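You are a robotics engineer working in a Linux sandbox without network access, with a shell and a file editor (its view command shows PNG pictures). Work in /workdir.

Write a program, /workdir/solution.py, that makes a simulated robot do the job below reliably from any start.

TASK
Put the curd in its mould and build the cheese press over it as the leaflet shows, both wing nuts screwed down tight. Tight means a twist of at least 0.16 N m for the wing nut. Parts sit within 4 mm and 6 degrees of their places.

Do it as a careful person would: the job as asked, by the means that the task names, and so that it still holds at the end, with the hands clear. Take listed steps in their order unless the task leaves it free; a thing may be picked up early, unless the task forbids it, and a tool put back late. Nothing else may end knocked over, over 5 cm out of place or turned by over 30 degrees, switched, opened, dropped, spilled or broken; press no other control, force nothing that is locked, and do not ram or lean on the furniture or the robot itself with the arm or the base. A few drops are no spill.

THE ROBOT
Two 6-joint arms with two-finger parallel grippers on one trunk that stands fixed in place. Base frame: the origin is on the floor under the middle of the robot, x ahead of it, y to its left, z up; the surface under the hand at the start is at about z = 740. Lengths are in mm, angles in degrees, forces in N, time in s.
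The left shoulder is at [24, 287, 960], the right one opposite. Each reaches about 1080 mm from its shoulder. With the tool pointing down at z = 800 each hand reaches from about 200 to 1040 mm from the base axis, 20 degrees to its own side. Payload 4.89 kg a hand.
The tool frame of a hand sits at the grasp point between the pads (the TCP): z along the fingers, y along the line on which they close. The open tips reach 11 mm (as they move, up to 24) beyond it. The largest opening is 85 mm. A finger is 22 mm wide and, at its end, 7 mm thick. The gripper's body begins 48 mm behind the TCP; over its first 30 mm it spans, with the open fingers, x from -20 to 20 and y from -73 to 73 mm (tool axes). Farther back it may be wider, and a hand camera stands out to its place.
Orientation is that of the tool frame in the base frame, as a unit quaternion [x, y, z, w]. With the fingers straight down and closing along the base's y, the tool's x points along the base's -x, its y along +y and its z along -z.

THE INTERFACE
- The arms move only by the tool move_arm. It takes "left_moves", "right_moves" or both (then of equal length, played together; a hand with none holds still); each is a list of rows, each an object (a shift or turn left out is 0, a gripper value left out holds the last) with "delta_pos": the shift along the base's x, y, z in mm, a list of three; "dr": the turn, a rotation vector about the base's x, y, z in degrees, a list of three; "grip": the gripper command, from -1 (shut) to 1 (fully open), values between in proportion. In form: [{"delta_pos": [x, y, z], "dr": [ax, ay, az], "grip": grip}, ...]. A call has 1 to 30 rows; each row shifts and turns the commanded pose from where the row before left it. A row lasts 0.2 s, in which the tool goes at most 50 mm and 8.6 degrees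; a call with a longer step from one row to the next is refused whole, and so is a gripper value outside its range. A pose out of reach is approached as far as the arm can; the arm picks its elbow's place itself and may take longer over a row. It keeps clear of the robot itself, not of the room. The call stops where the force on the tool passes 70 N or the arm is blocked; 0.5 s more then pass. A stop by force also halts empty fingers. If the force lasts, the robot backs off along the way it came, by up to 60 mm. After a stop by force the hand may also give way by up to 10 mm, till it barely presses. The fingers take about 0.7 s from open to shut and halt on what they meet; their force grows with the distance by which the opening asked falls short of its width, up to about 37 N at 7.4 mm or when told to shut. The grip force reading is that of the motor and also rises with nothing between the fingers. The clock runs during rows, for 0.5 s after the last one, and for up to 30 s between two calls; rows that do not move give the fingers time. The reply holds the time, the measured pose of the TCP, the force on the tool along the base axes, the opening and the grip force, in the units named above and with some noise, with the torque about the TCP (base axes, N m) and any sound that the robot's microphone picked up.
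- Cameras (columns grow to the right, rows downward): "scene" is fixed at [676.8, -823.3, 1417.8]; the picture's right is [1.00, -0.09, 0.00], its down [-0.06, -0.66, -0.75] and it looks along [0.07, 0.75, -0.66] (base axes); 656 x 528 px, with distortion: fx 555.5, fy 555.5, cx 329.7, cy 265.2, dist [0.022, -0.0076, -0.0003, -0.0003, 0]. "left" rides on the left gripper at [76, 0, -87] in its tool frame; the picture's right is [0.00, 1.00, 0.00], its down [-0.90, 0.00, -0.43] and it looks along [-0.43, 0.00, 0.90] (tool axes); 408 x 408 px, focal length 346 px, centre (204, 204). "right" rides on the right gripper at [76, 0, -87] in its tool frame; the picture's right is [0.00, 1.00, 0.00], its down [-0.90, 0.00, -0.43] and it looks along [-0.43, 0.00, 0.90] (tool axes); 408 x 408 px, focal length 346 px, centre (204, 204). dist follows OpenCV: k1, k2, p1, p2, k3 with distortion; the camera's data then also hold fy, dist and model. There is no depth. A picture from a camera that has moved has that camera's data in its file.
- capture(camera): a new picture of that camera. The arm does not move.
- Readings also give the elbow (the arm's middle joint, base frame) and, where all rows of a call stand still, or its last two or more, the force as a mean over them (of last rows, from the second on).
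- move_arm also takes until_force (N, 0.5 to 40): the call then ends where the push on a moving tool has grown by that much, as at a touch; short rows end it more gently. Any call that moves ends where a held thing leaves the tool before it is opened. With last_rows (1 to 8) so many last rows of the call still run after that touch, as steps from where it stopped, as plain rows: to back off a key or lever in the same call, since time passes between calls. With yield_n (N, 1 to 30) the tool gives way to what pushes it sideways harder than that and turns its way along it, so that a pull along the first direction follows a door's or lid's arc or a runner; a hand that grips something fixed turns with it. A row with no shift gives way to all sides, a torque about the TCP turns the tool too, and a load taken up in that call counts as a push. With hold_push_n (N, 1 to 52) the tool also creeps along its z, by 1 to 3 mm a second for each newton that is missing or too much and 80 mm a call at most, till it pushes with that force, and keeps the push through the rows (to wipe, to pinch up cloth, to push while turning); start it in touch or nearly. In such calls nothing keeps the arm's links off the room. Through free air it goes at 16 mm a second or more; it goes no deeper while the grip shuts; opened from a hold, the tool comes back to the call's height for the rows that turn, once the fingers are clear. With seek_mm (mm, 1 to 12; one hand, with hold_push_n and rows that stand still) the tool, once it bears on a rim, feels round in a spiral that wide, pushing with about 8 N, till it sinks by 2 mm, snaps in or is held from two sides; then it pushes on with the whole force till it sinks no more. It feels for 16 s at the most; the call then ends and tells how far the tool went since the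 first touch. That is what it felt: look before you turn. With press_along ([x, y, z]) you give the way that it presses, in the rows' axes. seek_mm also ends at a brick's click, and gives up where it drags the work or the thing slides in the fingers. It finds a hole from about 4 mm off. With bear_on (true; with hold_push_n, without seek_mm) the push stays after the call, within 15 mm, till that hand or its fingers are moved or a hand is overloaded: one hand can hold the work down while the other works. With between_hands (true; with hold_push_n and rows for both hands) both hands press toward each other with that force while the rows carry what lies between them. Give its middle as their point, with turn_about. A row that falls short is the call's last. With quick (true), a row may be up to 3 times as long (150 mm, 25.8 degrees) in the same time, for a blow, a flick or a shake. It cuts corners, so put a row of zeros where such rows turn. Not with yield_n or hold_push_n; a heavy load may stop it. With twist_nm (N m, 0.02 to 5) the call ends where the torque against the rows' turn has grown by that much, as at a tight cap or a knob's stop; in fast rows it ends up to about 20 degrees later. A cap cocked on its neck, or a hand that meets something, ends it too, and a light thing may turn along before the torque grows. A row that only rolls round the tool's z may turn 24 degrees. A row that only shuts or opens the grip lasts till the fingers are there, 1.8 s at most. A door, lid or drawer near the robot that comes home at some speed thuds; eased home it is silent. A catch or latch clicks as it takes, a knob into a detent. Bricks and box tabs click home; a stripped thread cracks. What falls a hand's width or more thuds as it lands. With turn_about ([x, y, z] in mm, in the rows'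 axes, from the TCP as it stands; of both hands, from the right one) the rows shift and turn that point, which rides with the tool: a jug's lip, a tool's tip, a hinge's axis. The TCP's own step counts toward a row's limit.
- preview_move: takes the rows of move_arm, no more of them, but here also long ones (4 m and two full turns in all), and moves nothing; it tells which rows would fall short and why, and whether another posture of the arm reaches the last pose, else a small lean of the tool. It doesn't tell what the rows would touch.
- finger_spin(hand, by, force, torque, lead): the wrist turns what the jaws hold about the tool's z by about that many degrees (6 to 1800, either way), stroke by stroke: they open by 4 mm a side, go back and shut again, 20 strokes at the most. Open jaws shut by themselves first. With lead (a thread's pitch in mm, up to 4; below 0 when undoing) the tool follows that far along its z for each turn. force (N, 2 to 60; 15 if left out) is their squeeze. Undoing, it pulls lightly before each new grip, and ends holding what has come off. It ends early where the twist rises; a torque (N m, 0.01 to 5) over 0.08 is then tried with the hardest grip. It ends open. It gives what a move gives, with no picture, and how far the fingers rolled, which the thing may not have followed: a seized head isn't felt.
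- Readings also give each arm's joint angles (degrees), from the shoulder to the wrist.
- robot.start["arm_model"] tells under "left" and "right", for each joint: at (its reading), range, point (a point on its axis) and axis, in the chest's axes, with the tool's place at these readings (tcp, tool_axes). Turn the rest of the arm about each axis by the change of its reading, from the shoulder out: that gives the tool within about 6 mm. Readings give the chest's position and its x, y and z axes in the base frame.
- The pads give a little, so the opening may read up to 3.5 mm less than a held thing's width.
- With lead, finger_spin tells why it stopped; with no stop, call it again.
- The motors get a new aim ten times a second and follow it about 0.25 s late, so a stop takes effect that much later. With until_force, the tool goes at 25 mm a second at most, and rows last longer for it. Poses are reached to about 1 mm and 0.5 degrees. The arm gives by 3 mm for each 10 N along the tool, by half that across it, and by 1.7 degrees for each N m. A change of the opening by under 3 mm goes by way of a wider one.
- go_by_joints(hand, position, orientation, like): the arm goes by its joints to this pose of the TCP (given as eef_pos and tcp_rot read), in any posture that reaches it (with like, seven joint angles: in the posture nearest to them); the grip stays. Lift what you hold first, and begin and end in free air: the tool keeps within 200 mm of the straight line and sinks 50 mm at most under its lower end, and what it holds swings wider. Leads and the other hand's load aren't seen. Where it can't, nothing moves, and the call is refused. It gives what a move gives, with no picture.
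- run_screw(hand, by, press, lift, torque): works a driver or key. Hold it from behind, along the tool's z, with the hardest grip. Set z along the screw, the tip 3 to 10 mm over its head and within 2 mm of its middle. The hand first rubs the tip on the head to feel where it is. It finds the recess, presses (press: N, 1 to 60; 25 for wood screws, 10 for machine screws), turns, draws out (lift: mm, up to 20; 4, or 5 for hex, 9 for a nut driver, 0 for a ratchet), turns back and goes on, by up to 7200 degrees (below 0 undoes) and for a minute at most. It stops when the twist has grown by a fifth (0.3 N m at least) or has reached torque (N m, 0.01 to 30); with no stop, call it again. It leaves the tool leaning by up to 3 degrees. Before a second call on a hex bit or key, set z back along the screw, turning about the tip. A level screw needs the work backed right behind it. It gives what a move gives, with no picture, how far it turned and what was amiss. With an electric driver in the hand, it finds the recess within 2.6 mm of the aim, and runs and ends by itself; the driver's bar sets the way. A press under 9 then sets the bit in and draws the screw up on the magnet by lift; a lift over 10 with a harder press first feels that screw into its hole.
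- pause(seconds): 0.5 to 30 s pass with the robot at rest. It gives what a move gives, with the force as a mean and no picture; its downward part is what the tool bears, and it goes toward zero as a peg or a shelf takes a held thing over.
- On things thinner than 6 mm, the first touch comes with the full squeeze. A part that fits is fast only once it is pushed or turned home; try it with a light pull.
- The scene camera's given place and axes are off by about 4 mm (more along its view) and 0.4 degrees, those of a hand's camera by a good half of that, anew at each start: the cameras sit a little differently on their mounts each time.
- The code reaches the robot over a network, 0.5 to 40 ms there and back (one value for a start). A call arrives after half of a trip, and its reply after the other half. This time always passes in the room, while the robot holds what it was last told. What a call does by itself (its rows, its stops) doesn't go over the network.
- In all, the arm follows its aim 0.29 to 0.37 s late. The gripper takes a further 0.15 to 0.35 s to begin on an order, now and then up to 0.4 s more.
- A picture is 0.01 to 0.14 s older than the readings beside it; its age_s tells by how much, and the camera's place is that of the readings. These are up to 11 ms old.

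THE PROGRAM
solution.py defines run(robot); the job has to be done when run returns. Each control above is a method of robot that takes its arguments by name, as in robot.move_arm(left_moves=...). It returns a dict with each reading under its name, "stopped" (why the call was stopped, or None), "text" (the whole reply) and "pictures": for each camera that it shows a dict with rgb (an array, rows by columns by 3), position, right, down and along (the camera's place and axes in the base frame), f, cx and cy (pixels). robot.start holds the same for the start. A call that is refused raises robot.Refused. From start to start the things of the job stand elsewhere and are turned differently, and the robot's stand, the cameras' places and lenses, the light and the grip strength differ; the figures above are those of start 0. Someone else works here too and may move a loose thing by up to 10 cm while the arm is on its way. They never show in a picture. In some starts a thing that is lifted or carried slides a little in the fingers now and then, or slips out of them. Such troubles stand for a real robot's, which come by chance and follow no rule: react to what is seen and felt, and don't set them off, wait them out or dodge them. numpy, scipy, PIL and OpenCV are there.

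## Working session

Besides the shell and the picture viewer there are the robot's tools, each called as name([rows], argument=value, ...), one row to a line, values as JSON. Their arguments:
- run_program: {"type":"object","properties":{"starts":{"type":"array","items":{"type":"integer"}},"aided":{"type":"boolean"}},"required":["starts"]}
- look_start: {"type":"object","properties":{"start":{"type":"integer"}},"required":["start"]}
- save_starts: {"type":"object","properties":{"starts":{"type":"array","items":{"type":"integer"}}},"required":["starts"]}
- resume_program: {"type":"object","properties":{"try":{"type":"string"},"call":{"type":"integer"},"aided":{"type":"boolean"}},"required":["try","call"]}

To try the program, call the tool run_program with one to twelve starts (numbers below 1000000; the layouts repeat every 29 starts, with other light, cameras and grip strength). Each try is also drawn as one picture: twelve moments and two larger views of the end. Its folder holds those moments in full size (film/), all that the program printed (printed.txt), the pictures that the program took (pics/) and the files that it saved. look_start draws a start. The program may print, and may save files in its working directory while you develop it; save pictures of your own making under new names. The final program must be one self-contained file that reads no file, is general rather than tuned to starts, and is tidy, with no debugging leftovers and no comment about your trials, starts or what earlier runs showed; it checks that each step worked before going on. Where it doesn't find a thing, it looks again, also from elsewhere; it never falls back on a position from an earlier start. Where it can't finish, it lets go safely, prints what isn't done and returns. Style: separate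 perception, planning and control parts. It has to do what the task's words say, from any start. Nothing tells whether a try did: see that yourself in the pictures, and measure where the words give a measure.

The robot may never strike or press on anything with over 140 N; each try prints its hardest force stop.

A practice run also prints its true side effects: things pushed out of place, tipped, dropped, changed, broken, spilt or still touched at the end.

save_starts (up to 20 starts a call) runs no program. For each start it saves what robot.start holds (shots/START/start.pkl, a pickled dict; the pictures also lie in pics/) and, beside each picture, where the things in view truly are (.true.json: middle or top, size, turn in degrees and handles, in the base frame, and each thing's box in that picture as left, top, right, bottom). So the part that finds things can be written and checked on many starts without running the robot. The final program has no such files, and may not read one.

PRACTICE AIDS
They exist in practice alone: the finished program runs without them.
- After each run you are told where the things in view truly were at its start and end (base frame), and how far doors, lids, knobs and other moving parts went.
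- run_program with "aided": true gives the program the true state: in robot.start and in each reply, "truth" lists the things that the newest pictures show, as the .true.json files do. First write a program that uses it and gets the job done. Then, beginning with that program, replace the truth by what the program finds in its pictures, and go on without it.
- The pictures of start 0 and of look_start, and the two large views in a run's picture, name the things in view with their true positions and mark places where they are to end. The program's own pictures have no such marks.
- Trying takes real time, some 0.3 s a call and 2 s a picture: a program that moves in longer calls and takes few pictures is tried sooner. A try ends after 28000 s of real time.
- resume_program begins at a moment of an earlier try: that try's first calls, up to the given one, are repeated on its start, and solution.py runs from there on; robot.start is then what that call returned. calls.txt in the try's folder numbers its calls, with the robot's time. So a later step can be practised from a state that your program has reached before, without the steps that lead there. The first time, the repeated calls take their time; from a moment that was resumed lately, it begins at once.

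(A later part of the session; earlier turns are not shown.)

save_starts(starts=[2000,2001,2002,2003,2004,2005,2006,2007,2008,2009,2010,2011,2012,2013,2014,2015,2016,2017,2018,2019])

```text
shots/2000: start.pkl, pics/000_scene.true.json, pics/000_right.true.json, pics/000_left.true.json
shots/2001: start.pkl, pics/000_scene.true.json, pics/000_right.true.json, pics/000_left.true.json
shots/2002: start.pkl, pics/000_scene.true.json, pics/000_right.true.json, pics/000_left.true.json
shots/2003: start.pkl, pics/000_scene.true.json, pics/000_right.true.json, pics/000_left.true.json
shots/2004: start.pkl, pics/000_scene.true.json, pics/000_right.true.json, pics/000_left.true.json
shots/2005: start.pkl, pics/000_scene.true.json, pics/000_right.true.json, pics/000_left.true.json
shots/2006: start.pkl, pics/000_scene.true.json, pics/000_right.true.json, pics/000_left.true.json
shots/2007: start.pkl, pics/000_scene.true.json, pics/000_right.true.json, pics/000_left.true.json
shots/2008: start.pkl, pics/000_scene.true.json, pics/000_right.true.json, pics/000_left.true.json
shots/2009: start.pkl, pics/000_scene.true.json, pics/000_right.true.json, pics/000_left.true.json
shots/2010: start.pkl, pics/000_scene.true.json, pics/000_right.true.json, pics/000_left.true.json
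shots/2011: start.pkl, pics/000_scene.true.json, pics/000_right.true.json, pics/000_left.true.json
shots/2012: start.pkl, pics/000_scene.true.json, pics/000_right.true.json, pics/000_left.true.json
shots/2013: start.pkl, pics/000_scene.true.json, pics/000_right.true.json, pics/000_left.true.json
shots/2014: start.pkl, pics/000_scene.true.json, pics/000_right.true.json, pics/000_left.true.json
shots/2015: start.pkl, pics/000_scene.true.json, pics/000_right.true.json, pics/000_left.true.json
shots/2016: start.pkl, pics/000_scene.true.json, pics/000_right.true.json, pics/000_left.true.json
shots/2017: start.pkl, pics/000_scene.true.json, pics/000_right.true.json, pics/000_left.true.json
shots/2018: start.pkl, pics/000_scene.true.json, pics/000_right.true.json, pics/000_left.true.json
shots/2019: start.pkl, pics/000_scene.true.json, pics/000_right.true.json, pics/000_left.true.json
```

```bash
cd /workdir && ls && cat mk.sh && wc -l src/*.py
```

```text
dev.py
explib.py
f.sh
geo.py
lg.sh
mk.sh
mont.py
pics
runs
shots
solution.py
src
start0
tmp
truth.py
#!/bin/bash
# mk.sh [dev] : assembles solution.py
cd /workdir && cat src/[a-f]_*.py > solution.py && { [ "$1" = dev ] && cat src/devtail.py >> solution.py; python3 -c "import ast;ast.parse(open('solution.py').read())" && wc -l solution.py; }
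   171 src/a_head.py
   160 src/b_cat.py
   265 src/c_see.py
   290 src/c_tfind.py
   460 src/d_plan.py
    43 src/devarm.py
    62 src/devtail.py
   120 src/e_arm.py
   562 src/f_job.py
    92 src/kin.py
    77 src/t1.py
    19 src/t2.py
    40 src/t3.py
    34 src/t4.py
    25 src/t5.py
  2420 total
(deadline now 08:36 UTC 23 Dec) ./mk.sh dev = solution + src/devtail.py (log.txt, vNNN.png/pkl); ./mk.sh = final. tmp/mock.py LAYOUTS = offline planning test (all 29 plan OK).
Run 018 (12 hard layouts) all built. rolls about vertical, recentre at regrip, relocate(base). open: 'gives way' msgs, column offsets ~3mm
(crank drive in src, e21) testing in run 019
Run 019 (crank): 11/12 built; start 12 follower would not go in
```

```bash
cd /workdir && cat src/f_job.py
```

```text
SURVEY = [(545, 150), (790, 150), (790, 430), (545, 430)]  # the right arm mirrors these
SURVEY_HEIGHT = 1070.0
SNUG, TIGHT = 0.12, 0.25  # N m: where a nut begins to bear, and half as much again as is asked
TRIES = 9


class Job:
    """Finds the parts and builds the press, mending what goes wrong on the way."""

    def __init__(self, robot):
        self.arms = {arm.link: arm for arm in (Arm(robot, "left"), Arm(robot, "right"))}
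        self.seats = leaflet()
        self.bench = None
        self.missing = []
        self.tight = []
        self.setbacks = 0

    def do(self):
        self.survey()
        self.persist(self.bring_base_within_reach)
        for seat in self.seats:
            self.persist(self.fill, seat)
            if seat.kind is CURD:
                self.persist(self.centre_mould)
            print(f"The {seat.kind.name} is in its place.")
        self.persist(self.tighten)

    def persist(self, step, *arguments):
        """Repeats a step till it tells that it is done, setting things right after each mishap."""
        self.setbacks = 0
        for _ in range(TRIES):
            try:
                self.recover()
                if step(*arguments):
                    return
            except Mishap as mishap:
                print(f"{mishap}.")
                self.setbacks += 1
        raise Stuck("a step has failed too often")

    def recover(self):
        """Empties the hands and finds whatever is no longer where it was."""
        self.empty_hands()
        while self.missing:
            thing = self.missing[0]
            if thing in self.bench.things:
                self.bench.things.remove(thing)
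            self.update(thing, self.find_again(thing))
            self.bench.things.append(self.missing.pop(0))

    def empty_hands(self):
        for arm in self.arms.values():
            if arm.load:
                arm.pause()
                self.missing += [arm.load] * (arm.load not in self.missing)
                if arm.opening < 1.5 or arm.feel(shifted(arm.tool, 25 * UP), STRONG):
                    self.let_go(arm, arm.grasp.opening)
                    continue
                as_held = replace(arm.grasp, start=arm.load.pose)
                goal = plan_rest(self.bench, arm.load, as_held, arm.link)
                self.set_down(arm, arm.grasp.start if goal is None else goal)

    def lose(self, thing, why):
        """Notes that a thing has to be looked for, and gives the mishap to raise."""
        self.missing.append(thing)
        return Mishap(f"The {thing.kind.name} {why}")

    @property
    def base(self):
        return self.bench.all_of(BASE)[0]

    @property
    def mould(self):
        return self.bench.all_of(MOULD)[0]

    @property
    def built(self):
        return [seat.part for seat in self.seats if seat.part]

    @property
    def loose(self):
        return [thing for thing in self.bench.things
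                if thing.kind in GRIPS and thing.kind is not BASE and thing not in self.built]

    @property
    def sure(self):
        """The grade from which a sighting is believed; less is asked after each setback."""
        return max(0.35, 0.5 - 0.03 * self.setbacks)

    # Getting about

    def travel(self, arm, goal, opening=None):
        for other in self.arms.values():
            if other is not arm:
                self.park(other)
        self.go(arm, goal, opening)

    def go(self, arm, goal, opening):
        floor = TABLE + (45 if arm.load else 100) + 10 * self.setbacks
        if self.bench and self.bench.all_of(BASE):
            route = plan_route(self.bench, arm.link, arm.tool, goal,
                               max(arm.opening, opening or 0), floor, arm.load)
        else:
            route = plan_high_route(arm.link, arm.tool, goal)
        arm.follow(route, opening)

    def park(self, arm):
        spot_aside = pose(down(0), (450, 480 * arm.link.side, SURVEY_HEIGHT))
        if np.abs(arm.tool - spot_aside).max() > 20:
            self.go(arm, spot_aside, None)

    # Finding things

    def views_from(self, arm, tools):
        views = []
        for tool in tools:
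            self.travel(arm, arm.link.drawn_in(tool), WIDE_OPEN)
            views.append(arm.look())
        return views

    def sweep(self, number):
        """Pictures of the whole table; each further sweep takes them from other places."""
        turn, dx, dy = [(0, 0, 20), (70, -50, 70), (-70, 40, -70)][number]
        views = []
        for link, arm in self.arms.items():
            views += self.views_from(arm, [
                pose(down(turn), (x + dx, link.side * y + dy, SURVEY_HEIGHT)) for x, y in SURVEY])
        return views

    def survey(self):
        """Makes the map of the bench, and fits the cameras' mounts to the things on it."""
        wanted = {kind: 1 for kind in (BASE, BOARD, SAUCER, PAN, MOULD, CURD, FOLLOWER, PUSHER)}
        wanted.update({BAR: 2, WASHER: 2})
        views = self.sweep(0)
        for arm in self.arms.values():
            own = [view for view in views if view.camera is arm.camera]
            arm.camera.learn_colour(own)
            find_pads(own[0])
        bench = self.bench = Bench(views)
        bench.enter_standing(wanted, views)
        for number in (1, 2):
            if any(len(bench.all_of(kind)) < wanted[kind] for kind in wanted if kind is not WASHER):
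                views += self.sweep(number)
                bench.enter_standing(wanted, views)
        if not bench.all_of(BASE):
            raise Stuck("the base is nowhere to be seen")
        bench.enter_fixtures(views)
        near = []
        for link, arm in self.arms.items():
            near += self.views_from(arm, plan_calibration(link, self.base))
        cameras = [arm.camera for arm in self.arms.values()]
        fit([thing for thing in bench.things if thing.kind is not PEG], views + near, RESTING,
            bench.things, spans=(5, 4, 3, 3, 2, 2), cameras=cameras)
        for kind in dict.fromkeys(seat.kind for seat in self.seats):
            while len(bench.all_of(kind)) < sum(seat.kind is kind for seat in self.seats):
                bench.things.append(self.search(kind, views=views))

    def inspect(self, guess):
        """The thing near a guess, as pictures from several sides show it."""
        plans = {link: plan_views(self.bench, link, guess) for link in self.arms}
        link = min(plans, key=lambda way: apart(way.shoulder, guess.middle) - 300 * len(plans[way]))
        if not plans[link]:
            return Thing(guess.kind, guess.pose)
        return recognise(guess, self.views_from(self.arms[link], plans[link]), self.bench.things)

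    def look_around(self, point):
        link = min(self.arms, key=lambda link: apart(link.shoulder, point))
        return self.views_from(self.arms[link], plan_lookouts(self.bench, link, point))

    def lookouts(self, near, views):
        """Sets of pictures to search in: those at hand, around a point, and of the whole table."""
        if views:
            yield views
        if near is not None:
            yield self.look_around(near)
        for number in range(3):
            yield self.sweep(number)

    def search(self, kind, near=None, views=None):
        """A thing of this kind that the map doesn't hold yet."""
        finds, false_leads = [], []
        for pictures in self.lookouts(near, views):
            guesses = [guess for guess in self.bench.fresh_guesses(kind, pictures)
                       if all(apart(guess.middle, lead.middle) > 15 for lead in false_leads)]
            for guess in guesses[:3]:
                thing = self.inspect(guess)
                if thing.quality < 0.25 or not self.bench.admits(thing):
                    false_leads.append(guess)
                elif thing.quality > self.sure + 0.08:
                    return thing
                else:
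                    finds.append(thing)
        if not finds or best_of(finds).quality < self.sure - 0.05:
            raise Stuck(f"a {kind.name} is nowhere to be seen")
        return best_of(finds)

    def find_again(self, thing):
        if thing in self.built:
            seen = self.inspect(thing)
            return seen if seen.quality > self.sure - 0.1 else thing
        if thing.kind is BASE:
            seen = relocate(thing, self.built, self.look_around(thing.middle), self.bench.things)
            if seen.quality > self.sure - 0.1:
                return seen
        return self.search(thing.kind, thing.middle)

    def update(self, thing, seen):
        """Takes over a thing's new pose; what is built on the base goes along with it."""
        if thing.kind is BASE:
            ends = [seen.pose, seen.pose @ pose(spin(UP, 180))]
            seen.pose = max(ends, key=lambda end: end[:3, 0] @ thing.pose[:3, 0])
            for part in self.built:
                part.pose = seen.pose @ inverse(thing.pose) @ part.pose
        thing.pose, thing.quality = seen.pose, seen.quality

    def confirm(self, thing, view):
        """Whether the view shows the thing about where it should be. Its pose is corrected
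        as far as the difference is more than a view of this grade could err by."""
        seen = refit(thing, [view], self.bench.things)
        moved = apart(seen.corners, thing.corners).max()
        if seen.quality < (0.25 - 0.05 * self.setbacks if moved < 3.5 else self.sure):
            return False
        share = np.clip((moved - 4 * (1 - seen.quality)) / 1.5, 0, 1)
        self.update(thing, replace(seen, pose=towards(thing.pose, seen.pose, share)))
        return True

    # Handling things

    def reach_round(self, arm, tool):
        """Brings the open fingers in from where they stand ready; tells whether they got there."""
        arm.settle(backed(tool, APPROACH), 0.9)
        touched = arm.feel(backed(tool, 2), 5)
        return not touched or np.linalg.norm(arm.tool[:3, 3] - tool[:3, 3]) < 4

    def pinch(self, thing, grasp):
        """Closes a hand on the thing, looking twice on the way in that it is still there."""
        arm, alike = self.arms[grasp.link], inverse(thing.pose) @ grasp.start

        def tool():
            return thing.pose @ alike @ grasp.hold

        self.bench.failed_grasps.append(tool())
        self.travel(arm, backed(tool(), APPROACH), grasp.opening)
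        if not self.confirm(thing, arm.look()):
            raise self.lose(thing, "is no longer where it was")
        if not (self.reach_round(arm, tool()) and self.confirm(thing, arm.look())):
            arm.back_off()
            raise self.lose(thing, "is not between the fingers")
        arm.settle(tool(), 0.7)
        miss = place(inverse(arm.tool), tool()[:3, 3])
        arm.close_on(grasp.width)
        if not arm.is_pinching(grasp.width):
            self.let_go(arm, grasp.opening)
            raise self.lose(thing, "did not sit right in the fingers")
        self.bench.failed_grasps.pop()
        grasp.hold = grasp.hold @ pose(position=-miss * [1, 0, 1] * (thing.kind is not PAN))
        return arm

    def pick_up(self, thing, grasp):
        arm = self.pinch(thing, grasp)
        arm.load, arm.grasp = thing, grasp
        if arm.feel(shifted(arm.tool, 15 * UP), STRONG):
            raise Mishap(f"The {thing.kind.name} does not come away")
        return arm

    def let_go(self, arm, opening):
        arm.open_to(opening)
        arm.back_off()

    def check_hold(self, arm, view):
        """Whether the view shows how the load sits in the fingers, which corrects the grasp."""
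        seen = refit_held(arm.load, view, self.bench.things)
        if seen.quality > self.sure - 0.1:
            arm.load.pose, arm.grasp.hold = seen.pose, inverse(seen.pose) @ arm.tool
        return arm.load.pose is seen.pose

    def sink(self, arm, level, force):
        """Takes the load straight to a level, and tells whether it has touched before that."""
        return arm.feel(shifted(arm.tool, UP * (TABLE + level - arm.load.pose[2, 3])), force)

    def set_down(self, arm, goal):
        """Puts the load on the table, where it then has to be looked at afresh."""
        thing, grasp = arm.load, arm.grasp
        self.travel(arm, shifted(goal @ grasp.hold, 30 * UP))
        self.check_hold(arm, arm.look())
        arm.settle(shifted(goal @ grasp.hold, 25 * UP), 1.5)
        arm.feel(shifted(arm.tool, -30 * UP), LIGHT)
        self.missing += [thing] * (thing not in self.missing)
        self.let_go(arm, grasp.opening)
        seen = self.inspect_again(thing)
        if seen.quality > self.sure + 0.08:
            self.update(thing, seen)
            self.missing.remove(thing)

    def slide(self, thing, point):
        """Draws a thing along till it is over a point; tells whether a hand could get at it."""
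        plan = plan_plain_grasp(self.bench, dict.fromkeys(self.arms, 0), thing)
        if plan is None:
            return False
        arm = self.pinch(thing, plan[1])
        shift = (point - thing.middle) * FLAT
        goal = shifted(arm.tool, shift)
        self.missing.append(thing)
        try:
            if not arm.feel(goal, 25):
                arm.settle(goal, 0.7)
        finally:
            self.let_go(arm, plan[1].opening)
        thing.pose = shifted(thing.pose, shift)
        return True

    def inspect_again(self, thing):
        self.bench.things.remove(thing)
        try:
            return self.inspect(Thing(thing.kind, levelled(thing.pose, thing.middle)))
        finally:
            self.bench.things.append(thing)

    def lay_out(self, thing, avoided=()):
        """Moves a part to open table, handy for the arm that builds it in; tells if it could."""
        seat = next(seat for seat in self.seats if seat.kind is thing.kind and not seat.part)
        nearness = {link: apart(link.shoulder, self.base.middle) for link in self.arms}
        able = self.able(seat) or nearness
        plan = plan_laying_out(self.bench, self.arms, thing, min(able, key=able.get), avoided)
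        if plan:
            self.set_down(self.pick_up(thing, plan[0]), plan[1])
        return bool(plan)

    # Building

    def bring_base_within_reach(self):
        """Draws the base nearer by one of its rods, if a hand can't get over the other."""
        base = self.base
        plan = plan_drag(self.bench, self.arms, base, self.loose)
        if plan is None:
            raise Stuck("the base is out of reach")
        shift, in_the_way = plan
        if not shift.any():
            return True
        if in_the_way:
            if not any(self.lay_out(thing, sweep_of(base, shift)) for thing in in_the_way):
                raise self.lose(in_the_way[0], "is in the way of the base")
            return False
        if not self.slide(base, base.middle + shift):
            raise Stuck("the base is out of reach")
        return False

    def centre_mould(self):
        """Slides the mould back to the middle, if the curd has pushed it aside in going in."""
        off = apart(self.mould.middle, self.base.middle)
        if off > 2 + 0.3 * self.setbacks and self.slide(self.mould, self.base.middle):
            raise Mishap(f"The mould was {off:.1f} mm off the middle")
        return True

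    def target(self, seat):
        """The part's pose in its seat, between the middles of the base and what centres it."""
        centre = next((part for part in self.built if part.kind is seat.centred_on), self.base)
        x, y, _ = place((centre.pose + self.base.pose) / 2, (seat.x, 0, 0))
        return pose(self.base.pose[:3, :3], (x, y, TABLE + seat.level))

    def able(self, seat):
        ignored = self.built + self.bench.all_of(seat.kind)
        return builders(self.bench, self.arms, seat, self.target(seat), ignored)

    def fetch(self, seat):
        """Picks up a part as it is built in and gives the arm, or moves one to allow for that."""
        able, loose = self.able(seat), self.loose
        if not able:
            raise Stuck(f"no hand can reach the place of the {seat.kind.name}")
        parts = [part for part in loose if part.kind is seat.kind]
        plans = {part: plan_plain_grasp(self.bench, able, part) for part in parts}
        parts.sort(key=lambda part: (plans[part] or [100])[0] + 20 * len(burdens(part, loose)))
        part = parts[0]
        movers = burdens(part, loose)
        if not plans[part]:
            near = [other for other in loose if other not in parts and other.gap(part, 40) < 40]
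            movers += parts + near
        if any(self.lay_out(mover) for mover in movers):
            return None
        if not plans[part]:
            raise self.lose(part, "lies where no hand can take it")
        return self.pick_up(part, plans[part][1])

    def fill(self, seat):
        """Brings a part to its seat, and tells whether it has got that far."""
        arm = None if seat.part else self.fetch(seat)
        if arm is None:
            return bool(seat.part)
        part = arm.load
        if not any(self.put_on(arm, seat) for _ in range(4)):
            raise Mishap(f"The {seat.kind.name} would not go into its place")
        if seat.kind is NUT:
            seat.part = part
            self.screw(arm, seat, 6, 15)
            return True
        self.let_go(arm, arm.grasp.width + 10)
        self.check_seated(arm, part, seat)
        seat.part = part
        return True

    def put_on(self, arm, seat):
        """One go at bringing the load from above into its seat; tells whether it is there."""
        part, grasp = arm.load, arm.grasp
        ignored = self.built + [part]
        seating = seatings(self.bench, arm.link, seat, self.target(seat), grasp.hold, ignored)
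        if seating is None:
            raise Mishap(f"The {seat.kind.name} sits badly in the fingers")

        def tool_at(level):
            goal = self.target(seat) @ pose(spin(UP, seating[1]))
            return shifted(goal @ grasp.hold, UP * (level - seat.level))

        self.travel(arm, tool_at(seat.entry + 24))
        view = arm.look()
        if not self.check_hold(arm, view):
            raise Mishap(f"The {seat.kind.name} has shifted in the fingers")
        if not self.confirm(self.base, view):
            raise self.lose(self.base, "is no longer where it was")
        if seat.centred_on is MOULD:
            self.confirm(self.mould, view)
        if not arm.feel(tool_at(seat.entry + 3), LIGHT):
            arm.settle(tool_at(seat.entry + 3), 0.35 if seat.on_rod else 0.6)
            if self.start_nut(arm, seat) if seat.kind is NUT else self.lower(arm, seat, tool_at):
                return True
        if self.sink(arm, seat.entry + 15, STRONG):
            raise Mishap(f"The {seat.kind.name} is jammed")
        return False

    def lower(self, arm, seat, tool_at):
        """Lets the load down past its entry, and tells whether it has got as far as it should."""
        level = max(seat.level, seat.tips_above - lowest(arm.grasp.hold, arm.grasp.width))
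        if seat.on_rod:
            if self.sink(arm, seat.entry - 9, LIGHT):
                arm.seek()
        elif not self.sink(arm, level + 4, LIGHT):
            arm.settle(tool_at(level + 4), 0.5)
        rests = level == seat.level and not seat.x
        self.sink(arm, level - 3 * rests + 0.5, FIRM if seat.on_rod else LIGHT)
        if arm.load.pose[2, 3] - TABLE > level + 2.5:
            self.check_hold(arm, arm.look())
        return arm.load.pose[2, 3] - TABLE < level + 2.5

    def check_seated(self, arm, part, seat):
        """Makes sure by eye that the part sits in its place."""
        def is_seated():
            off = part.pose[:3, 3] - self.target(seat)[:3, 3]
            level = part.tilt < (1.5 if part.kind is PAN else 5)
            return level and apart(off, (0, 0)) < 3 and abs(off[2]) < 3 + 4 * bool(seat.x)

        view = arm.look()
        self.confirm(self.base, view)
        if part.kind is CURD:
            self.confirm(self.mould, view)
        part.pose = pose(levelled(part.pose, part.middle)[:3, :3], self.target(seat)[:3, 3])
        if part.kind is CURD and shows_top(part, view):
            return
        seen = refit(part, [view], self.bench.things)
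        self.update(part, seen)
        if seen.quality > (0.7 if part.kind is PAN else 0.4) and is_seated():
            return
        seen = self.inspect_again(part)
        if seen.quality < 0.3:
            raise self.lose(part, "is not to be seen in its place")
        self.update(part, seen)
        if not is_seated():
            raise Mishap(f"The {part.kind.name} is off its place")

    def start_nut(self, arm, seat):
        """Turns the nut on the rod's tip, and tells by a light pull if the thread has caught."""
        self.sink(arm, seat.entry - 5, LIGHT)
        for _ in range(3):
            arm.roll(90, 16, hold_push_n=4)
        on_rod = arm.tool
        arm.play(rows_between(on_rod, shifted(on_rod, 2 * UP), 4))  # ends the push
        arm.feel(shifted(arm.tool, 5 * UP), LIGHT)
        if arm.tool[2, 3] > on_rod[2, 3] + 2.5:
            return False
        arm.play(rows_between(arm.tool, on_rod, 4))
        arm.load.pose = levelled(arm.load.pose, arm.load.pose[:3, 3])
        arm.load = None
        return True

    def screw(self, arm, seat, strokes, step):
        """Cranks a nut round by its wings, half a turn a stroke, till it is tight at the latest."""
        nut, link = seat.part, arm.link
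        try:
            for _ in range(strokes):
                start = plan_stroke(link, nut)
                arm.open_to(WINGS_CLEAR)
                arm.roll(link.turn_left(arm.tool) - link.turn_left(start), 23)
                arm.settle(start, 0.7)
                arm.open_to(CRANK_OPENING)
                snug = arm.roll(link.turn_left(arm.tool), step, twist_nm=SNUG)
                tight = snug and self.bear_on(arm)
                turn = max(0, link.turn_left(start) - link.turn_left(arm.tool) - CRANK_LAG)
                sink = min(PITCH * turn / 360, nut.pose[2, 3] - TABLE - seat.level)
                nut.pose = nut.pose @ pose(spin(UP, -turn), -sink * UP)
                if turn > 20:
                    self.tight.clear()
                if tight:
                    self.tight.append(seat)
                    return
        finally:
            self.let_go(arm, WINGS_CLEAR)

    def bear_on(self, arm):
        """Turns the nut on by small steps, and tells whether it comes to hold the full twist."""
        for _ in range(16):
            twist = arm.mean_twist() if arm.twist > TIGHT else arm.twist
            if twist > TIGHT:
                print(f"A wing nut holds against {twist:.2f} N m.")
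                return True
            arm.roll(min(1.5, arm.link.turn_left(arm.tool)), 2)
        if arm.mean_twist() > SNUG and arm.link.turn_left(arm.tool) > 3:
            raise Mishap("The press gives way to the twist")
        return False

    def tighten(self):
        """Turns the two nuts in turn, so that the bars stay level, till neither gives any more."""
        nuts = [seat for seat in self.seats if seat.kind is NUT]
        for seat in nuts * 5:
            if seat not in self.tight:
                self.screw(self.reach_nut(seat), seat, 4, 4)
        return len(self.tight) == len(nuts)

    def reach_nut(self, seat):
        """Brings open fingers round a nut that is on its rod, and gives their arm."""
        nut = seat.part
        link = plan_cranking_arm(self.bench, self.arms, nut, self.built)
        if link is None:
            raise Stuck("no hand can reach a wing nut")
        arm = self.arms[link]
        self.travel(arm, backed(plan_stroke(link, nut), APPROACH), WINGS_CLEAR)
        if not self.confirm(self.base, arm.look()):
            raise self.lose(self.base, "is no longer where it was")
        nut.pose = shifted(nut.pose, (self.target(seat) - nut.pose)[:3, 3] * FLAT)
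        if not self.reach_round(arm, pose(arm.tool[:3, :3], place(nut.pose, CRANK_HOLD[:3, 3]))):
            arm.back_off()
            raise Mishap("The fingers have met the wing nut")
        return arm

    def finish(self):
        """Takes the hands clear, and tells what is left undone."""
        for step in [self.empty_hands] + [partial(self.park, arm) for arm in self.arms.values()]:
            try:
                step()
            except (Mishap, Stuck) as trouble:
                print(f"While clearing the hands: {trouble}.")
        undone = [f"fitting a {seat.kind.name}" for seat in self.seats if not seat.part]
        undone += ["tightening a wing nut"] * (2 - len(self.tight))
        print("Not done: " + ", ".join(undone) + "." if undone else "The press is built and tight.")


def run(robot):
    job = Job(robot)
    try:
        job.do()
    except (Mishap, Stuck, robot.Refused) as reason:
        print(f"The job has to stop: {reason}.")
    job.finish()
```

```bash
cd /workdir && cat src/a_head.py src/e_arm.py
```

```text
"""Builds a cheese press over the curd, as the leaflet shows.

The file has five parts: geometry, the catalogue of the press's parts, perception (pictures to
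poses), planning (poses to grasps, viewpoints and routes) and control (the arms and the job).
Lengths are in mm, angles in degrees, forces in N; a pose is a 4 x 4 matrix in the base frame.
"""
from copy import copy
from dataclasses import dataclass, replace
from functools import lru_cache, partial
from itertools import product

import cv2
import numpy as np
from numpy.linalg import inv as inverse
from scipy import ndimage
from scipy.spatial import ConvexHull
from scipy.spatial.transform import Rotation

# ------------------------------------------------------------------------------------------------
# Geometry
# ------------------------------------------------------------------------------------------------

X, Y, UP = np.eye(3)
FLAT = np.array([1.0, 1.0, 0.0])


def unit(v):
    v = np.asarray(v, float)
    return v / np.maximum(np.linalg.norm(v, axis=-1, keepdims=True), 1e-9)


def spin(axis, degrees):
    return Rotation.from_rotvec(unit(axis) * degrees, degrees=True).as_matrix()


def turn_between(before, after):
    """The rotation vector that takes one attitude into another."""
    return Rotation.from_matrix(after @ before.T).as_rotvec(degrees=True)


def heading(degrees):
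    return np.array([np.cos(np.radians(degrees)), np.sin(np.radians(degrees)), 0.0])


def bearing(v):
    return np.degrees(np.arctan2(v[1], v[0]))


def angle(a, b):
    return np.degrees(np.arccos(np.clip(unit(a) @ unit(b), -1, 1)))


def apart(a, b):
    """The distance between points as seen from above."""
    return np.linalg.norm(np.asarray(a)[..., :2] - np.asarray(b)[..., :2], axis=-1)


def pose(attitude=np.eye(3), position=(0, 0, 0)):
    T = np.eye(4)
    T[:3, :3], T[:3, 3] = attitude, position
    return T


def shifted(T, by):
    return pose(T[:3, :3], T[:3, 3] + by)


def backed(tool, by):
    """The tool's pose after it has drawn back along its fingers."""
    return shifted(tool, -by * tool[:3, 2])


def turned(T, attitude, about):
    """The pose T after a turn about a point."""
    return pose(attitude @ T[:3, :3], about + attitude @ (T[:3, 3] - about))


def place(T, points):
    return np.asarray(points, float) @ T[:3, :3].T + T[:3, 3]


def towards(start, goal, share):
    """The pose that lies this share of the way from start to goal."""
    turn = share * turn_between(start[:3, :3], goal[:3, :3])
    attitude = Rotation.from_rotvec(turn, degrees=True).as_matrix() @ start[:3, :3]
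    return pose(attitude, (1 - share) * start[:3, 3] + share * goal[:3, 3])


def down(yaw):
    """The tool pointing down; at yaw 0 its camera is on the side of the robot."""
    return spin(UP, yaw) @ np.diag([-1.0, 1.0, -1.0])


def lathe(*profile, at=(0, 0), sides=36):
    """The corners of a turned shape with the given (radius, height) profile."""
    rim = np.array([heading(360 * i / sides) for i in range(sides)])
    return np.concatenate([rim * radius + [*at, z] for radius, z in profile])


def block(xs, ys, zs):
    return np.array(list(product(xs, ys, zs)), float)


class Solid:
    """A shape made of convex pieces, with sample points along all of its edges.

    marks are circles drawn on level faces: (radius, height, +1 on top or -1 below, x).
    A solid with a mouth (its radius) is hollow, and what stands inside can be seen through there.
    Edges lower than seen_from are left out: a wall that mirrors the ground shows no foot.
    """

    def __init__(self, pieces, marks=(), spacing=4.0, mouth=0.0, seen_from=-np.inf):
        self.pieces, self.mouth, self.planes, samples = pieces, mouth, [], []
        for corners in pieces:
            hull = ConvexHull(corners)
            self.planes.append(np.unique(hull.equations.round(5), axis=0))
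            for one, neighbours in enumerate(hull.neighbors):
                for other in neighbours[neighbours > one]:
                    faces = hull.equations[[one, other]]
                    if faces[0, :3] @ faces[1, :3] < 0.9999:
                        ends = np.intersect1d(hull.simplices[one], hull.simplices[other])
                        samples += self._along(*corners[ends], faces, spacing)
        for radius, z, side, x in marks:
            rim = lathe((radius / 0.99, z), at=(x, 0), sides=22)
            for a, b in zip(rim, np.roll(rim, 1, axis=0)):
                samples += self._along(a, b, np.array([[0, 0, side, -side * z]] * 2), 99)
        samples = [sample for sample in samples if sample[0][2] > seen_from]
        self.points, self.tangents, self.faces, self.lengths = map(np.array, zip(*samples))
        bend = np.sum(self.faces[:, 0, :3] * self.faces[:, 1, :3], axis=1)
        self.sharp = (bend < 0.85) | (bend > 0.9999)
        self.outward = unit(self.faces[:, :, :3].sum(axis=1))
        self.corners = np.concatenate(pieces)
        self.middle = (self.corners.min(axis=0) + self.corners.max(axis=0)) / 2
        self.half = self.corners.max(axis=0) - self.middle
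        self.radius = np.linalg.norm(self.corners - self.middle, axis=1).max()

    @staticmethod
    def _along(a, b, faces, spacing):
        length = np.linalg.norm(b - a)
        count = max(1, round(length / spacing))
        return [(a + (b - a) * (i + 0.5) / count, (b - a) / length, faces, length / count)
                for i in range(count)]

    def edges_seen(self, eyes):
        """For eyes in the solid's frame: which samples are on its outline, and which on creases."""
        facing = (eyes @ self.faces.reshape(-1, 4)[:, :3].T + self.faces[..., 3].ravel()) > 0
        one, other = facing[..., 0::2], facing[..., 1::2]
        return one ^ other, one & other & self.sharp

    def distance(self, points, limit):
        """About how near the points come to the solid (in its frame), if nearer than limit."""
        points = points[np.all(np.abs(points - self.middle) < self.half + limit, axis=1)]
        return min((points @ planes[:, :3].T + planes[:, 3]).max(axis=1).min(initial=limit)
                   for planes in self.planes)

    def hides(self, points, eye):
        """Which of the points the solid hides from the eye (all in the solid's frame)."""
        hidden = np.zeros(len(points), bool)
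        for planes in self.planes:
            start = points @ planes[:, :3].T + planes[:, 3] + 0.4
            slope = (eye - points) @ planes[:, :3].T
            cross = -start / np.where(np.abs(slope) < 1e-9, 1e-9, slope)
            enter = np.where(slope < 0, cross, 0).max(axis=1)
            leave = np.where(slope >= 0, cross, np.inf)
            way_out = np.minimum(leave.min(axis=1), 1)
            crossed = enter < way_out
            if self.mouth:
                by_wall = apart(points + way_out[:, None] * (eye - points), (0, 0)) > self.mouth
                crossed &= (enter > 0) | by_wall | (planes[leave.argmin(axis=1), 2] < 0.99)
            hidden |= crossed
        return hidden


# ------------------------------------------------------------------------------------------------
# Control
# ------------------------------------------------------------------------------------------------

LIGHT, FIRM, STRONG = 3.0, 6.0, 9.0  # the forces at which a feeling move ends


class Mishap(Exception):
    """A step has gone wrong; it can be tried again after a fresh look."""


class Stuck(Exception):
    """The job cannot go on."""


def rows_between(start, goal, step):
    shift, turn = goal[:3, 3] - start[:3, 3], turn_between(start[:3, :3], goal[:3, :3])
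    count = int(max(np.linalg.norm(shift) / step, np.linalg.norm(turn) / 8.3)) + 1
    return [{"delta_pos": list(shift / count), "dr": list(turn / count)}] * count


def grip_row(opening):
    return {"grip": 2 * opening / WIDE_OPEN - 1}


class Arm:
    """One arm with its gripper and its camera; load is the thing that it carries, by the grasp."""

    def __init__(self, robot, side):
        start = robot.start
        self.robot, self.side, self.camera = robot, side, Camera()
        self.link = Linkage(np.add(start["chest position"], start["arm_model"][side]["point"][0]))
        self.load = self.grasp = None
        self.read(start)

    def read(self, reply):
        attitude = Rotation.from_quat(reply[f"{self.side}_tcp_rot"]).as_matrix()
        self.tool = pose(attitude, reply[f"{self.side}_eef_pos"])
        self.opening = reply[f"{self.side}_opening"]
        self.twist = -np.dot(reply[f"{self.side}_moment"], attitude[:, 2])
        if self.load:
            self.load.pose = self.tool @ inverse(self.grasp.hold)

    def pause(self, seconds=0.5):
        self.read(self.robot.pause(seconds=seconds))

    def look(self):
        self.pause()
        picture = self.robot.capture(camera=self.side)["pictures"][self.side]
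        return View(picture, self.camera, self.tool, self.opening)

    def is_pinching(self, width):
        return max(1.5, width - 5) < self.opening < width + 5

    def play(self, rows, **options):
        """Plays rows of moves, and tells whether the robot stopped them early."""
        for first in range(0, len(rows), 30):
            reply = self.robot.move_arm(**{f"{self.side}_moves": rows[first:first + 30]}, **options)
            self.read(reply)
            if reply["stopped"] and self.load:
                self.pause(1)
            if self.load and self.opening < max(1.5, self.grasp.width - 12):
                raise Mishap(f"The {self.load.kind.name} has slipped from the fingers")
            if reply["stopped"]:
                return True
        return False

    def follow(self, route, opening=None):
        """Goes through free air: up to the route's first pose, across, and down to its last."""
        legs = [rows_between(a, b, 40) for a, b in zip([self.tool] + route, route)]
        corner = {} if opening is None else grip_row(opening)
        stopped = self.play(legs[0] + [corner] + sum(legs[1:-1], []) + [{}] + legs[-1])
        if stopped or np.linalg.norm(self.tool[:3, 3] - route[-1][:3, 3]) > 15:
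            raise Mishap(f"The {self.side} arm was held up on its way")

    def feel(self, goal, force):
        """Goes slowly to the goal, and tells whether it has touched something before that."""
        return self.play(rows_between(self.tool, goal, 4), until_force=force)

    def settle(self, goal, within):
        """Corrects the last small error, which matters most across the vertical."""
        for _ in range(7):
            shift = (goal[:3, 3] - self.tool[:3, 3]) * [1, 1, 0.5]
            turn = turn_between(self.tool[:3, :3], goal[:3, :3]) * [0.6, 0.6, 1.3]
            if max(np.linalg.norm(shift), np.linalg.norm(turn)) < within:
                return
            if self.play(rows_between(self.tool, towards(self.tool, goal, 0.7), 4)):
                raise Mishap(f"The {self.side} arm has met something")

    def open_to(self, opening):
        self.load = None
        self.play([grip_row(opening)])

    def close_on(self, width):
        """Shuts the fingers by small steps, so that they don't strike what they meet."""
        steps = np.arange(self.opening - 4, max(width - 8, 3), -4)
        self.play([grip_row(opening) for opening in [*steps, 0]])

    def back_off(self):
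        """Draws the open fingers back the way that they came in."""
        self.play(rows_between(self.tool, self.link.drawn_in(backed(self.tool, APPROACH)), 12))

    def seek(self):
        """Feels round for the hole under what it holds, and lets it sink in."""
        self.play([{}] * 3, hold_push_n=2, seek_mm=3)

    def roll(self, degrees, step, **options):
        """Turns the hand clockwise about the vertical, and tells whether it was stopped early."""
        count = int(abs(degrees) / step) + 1
        return self.play([{"dr": [0, 0, -degrees / count]}] * count, **options)

    def mean_twist(self):
        """The torque with which the hand bears clockwise on what it holds."""
        twists = []
        for _ in range(3):
            self.pause()
            twists.append(self.twist)
        return np.mean(twists)
```

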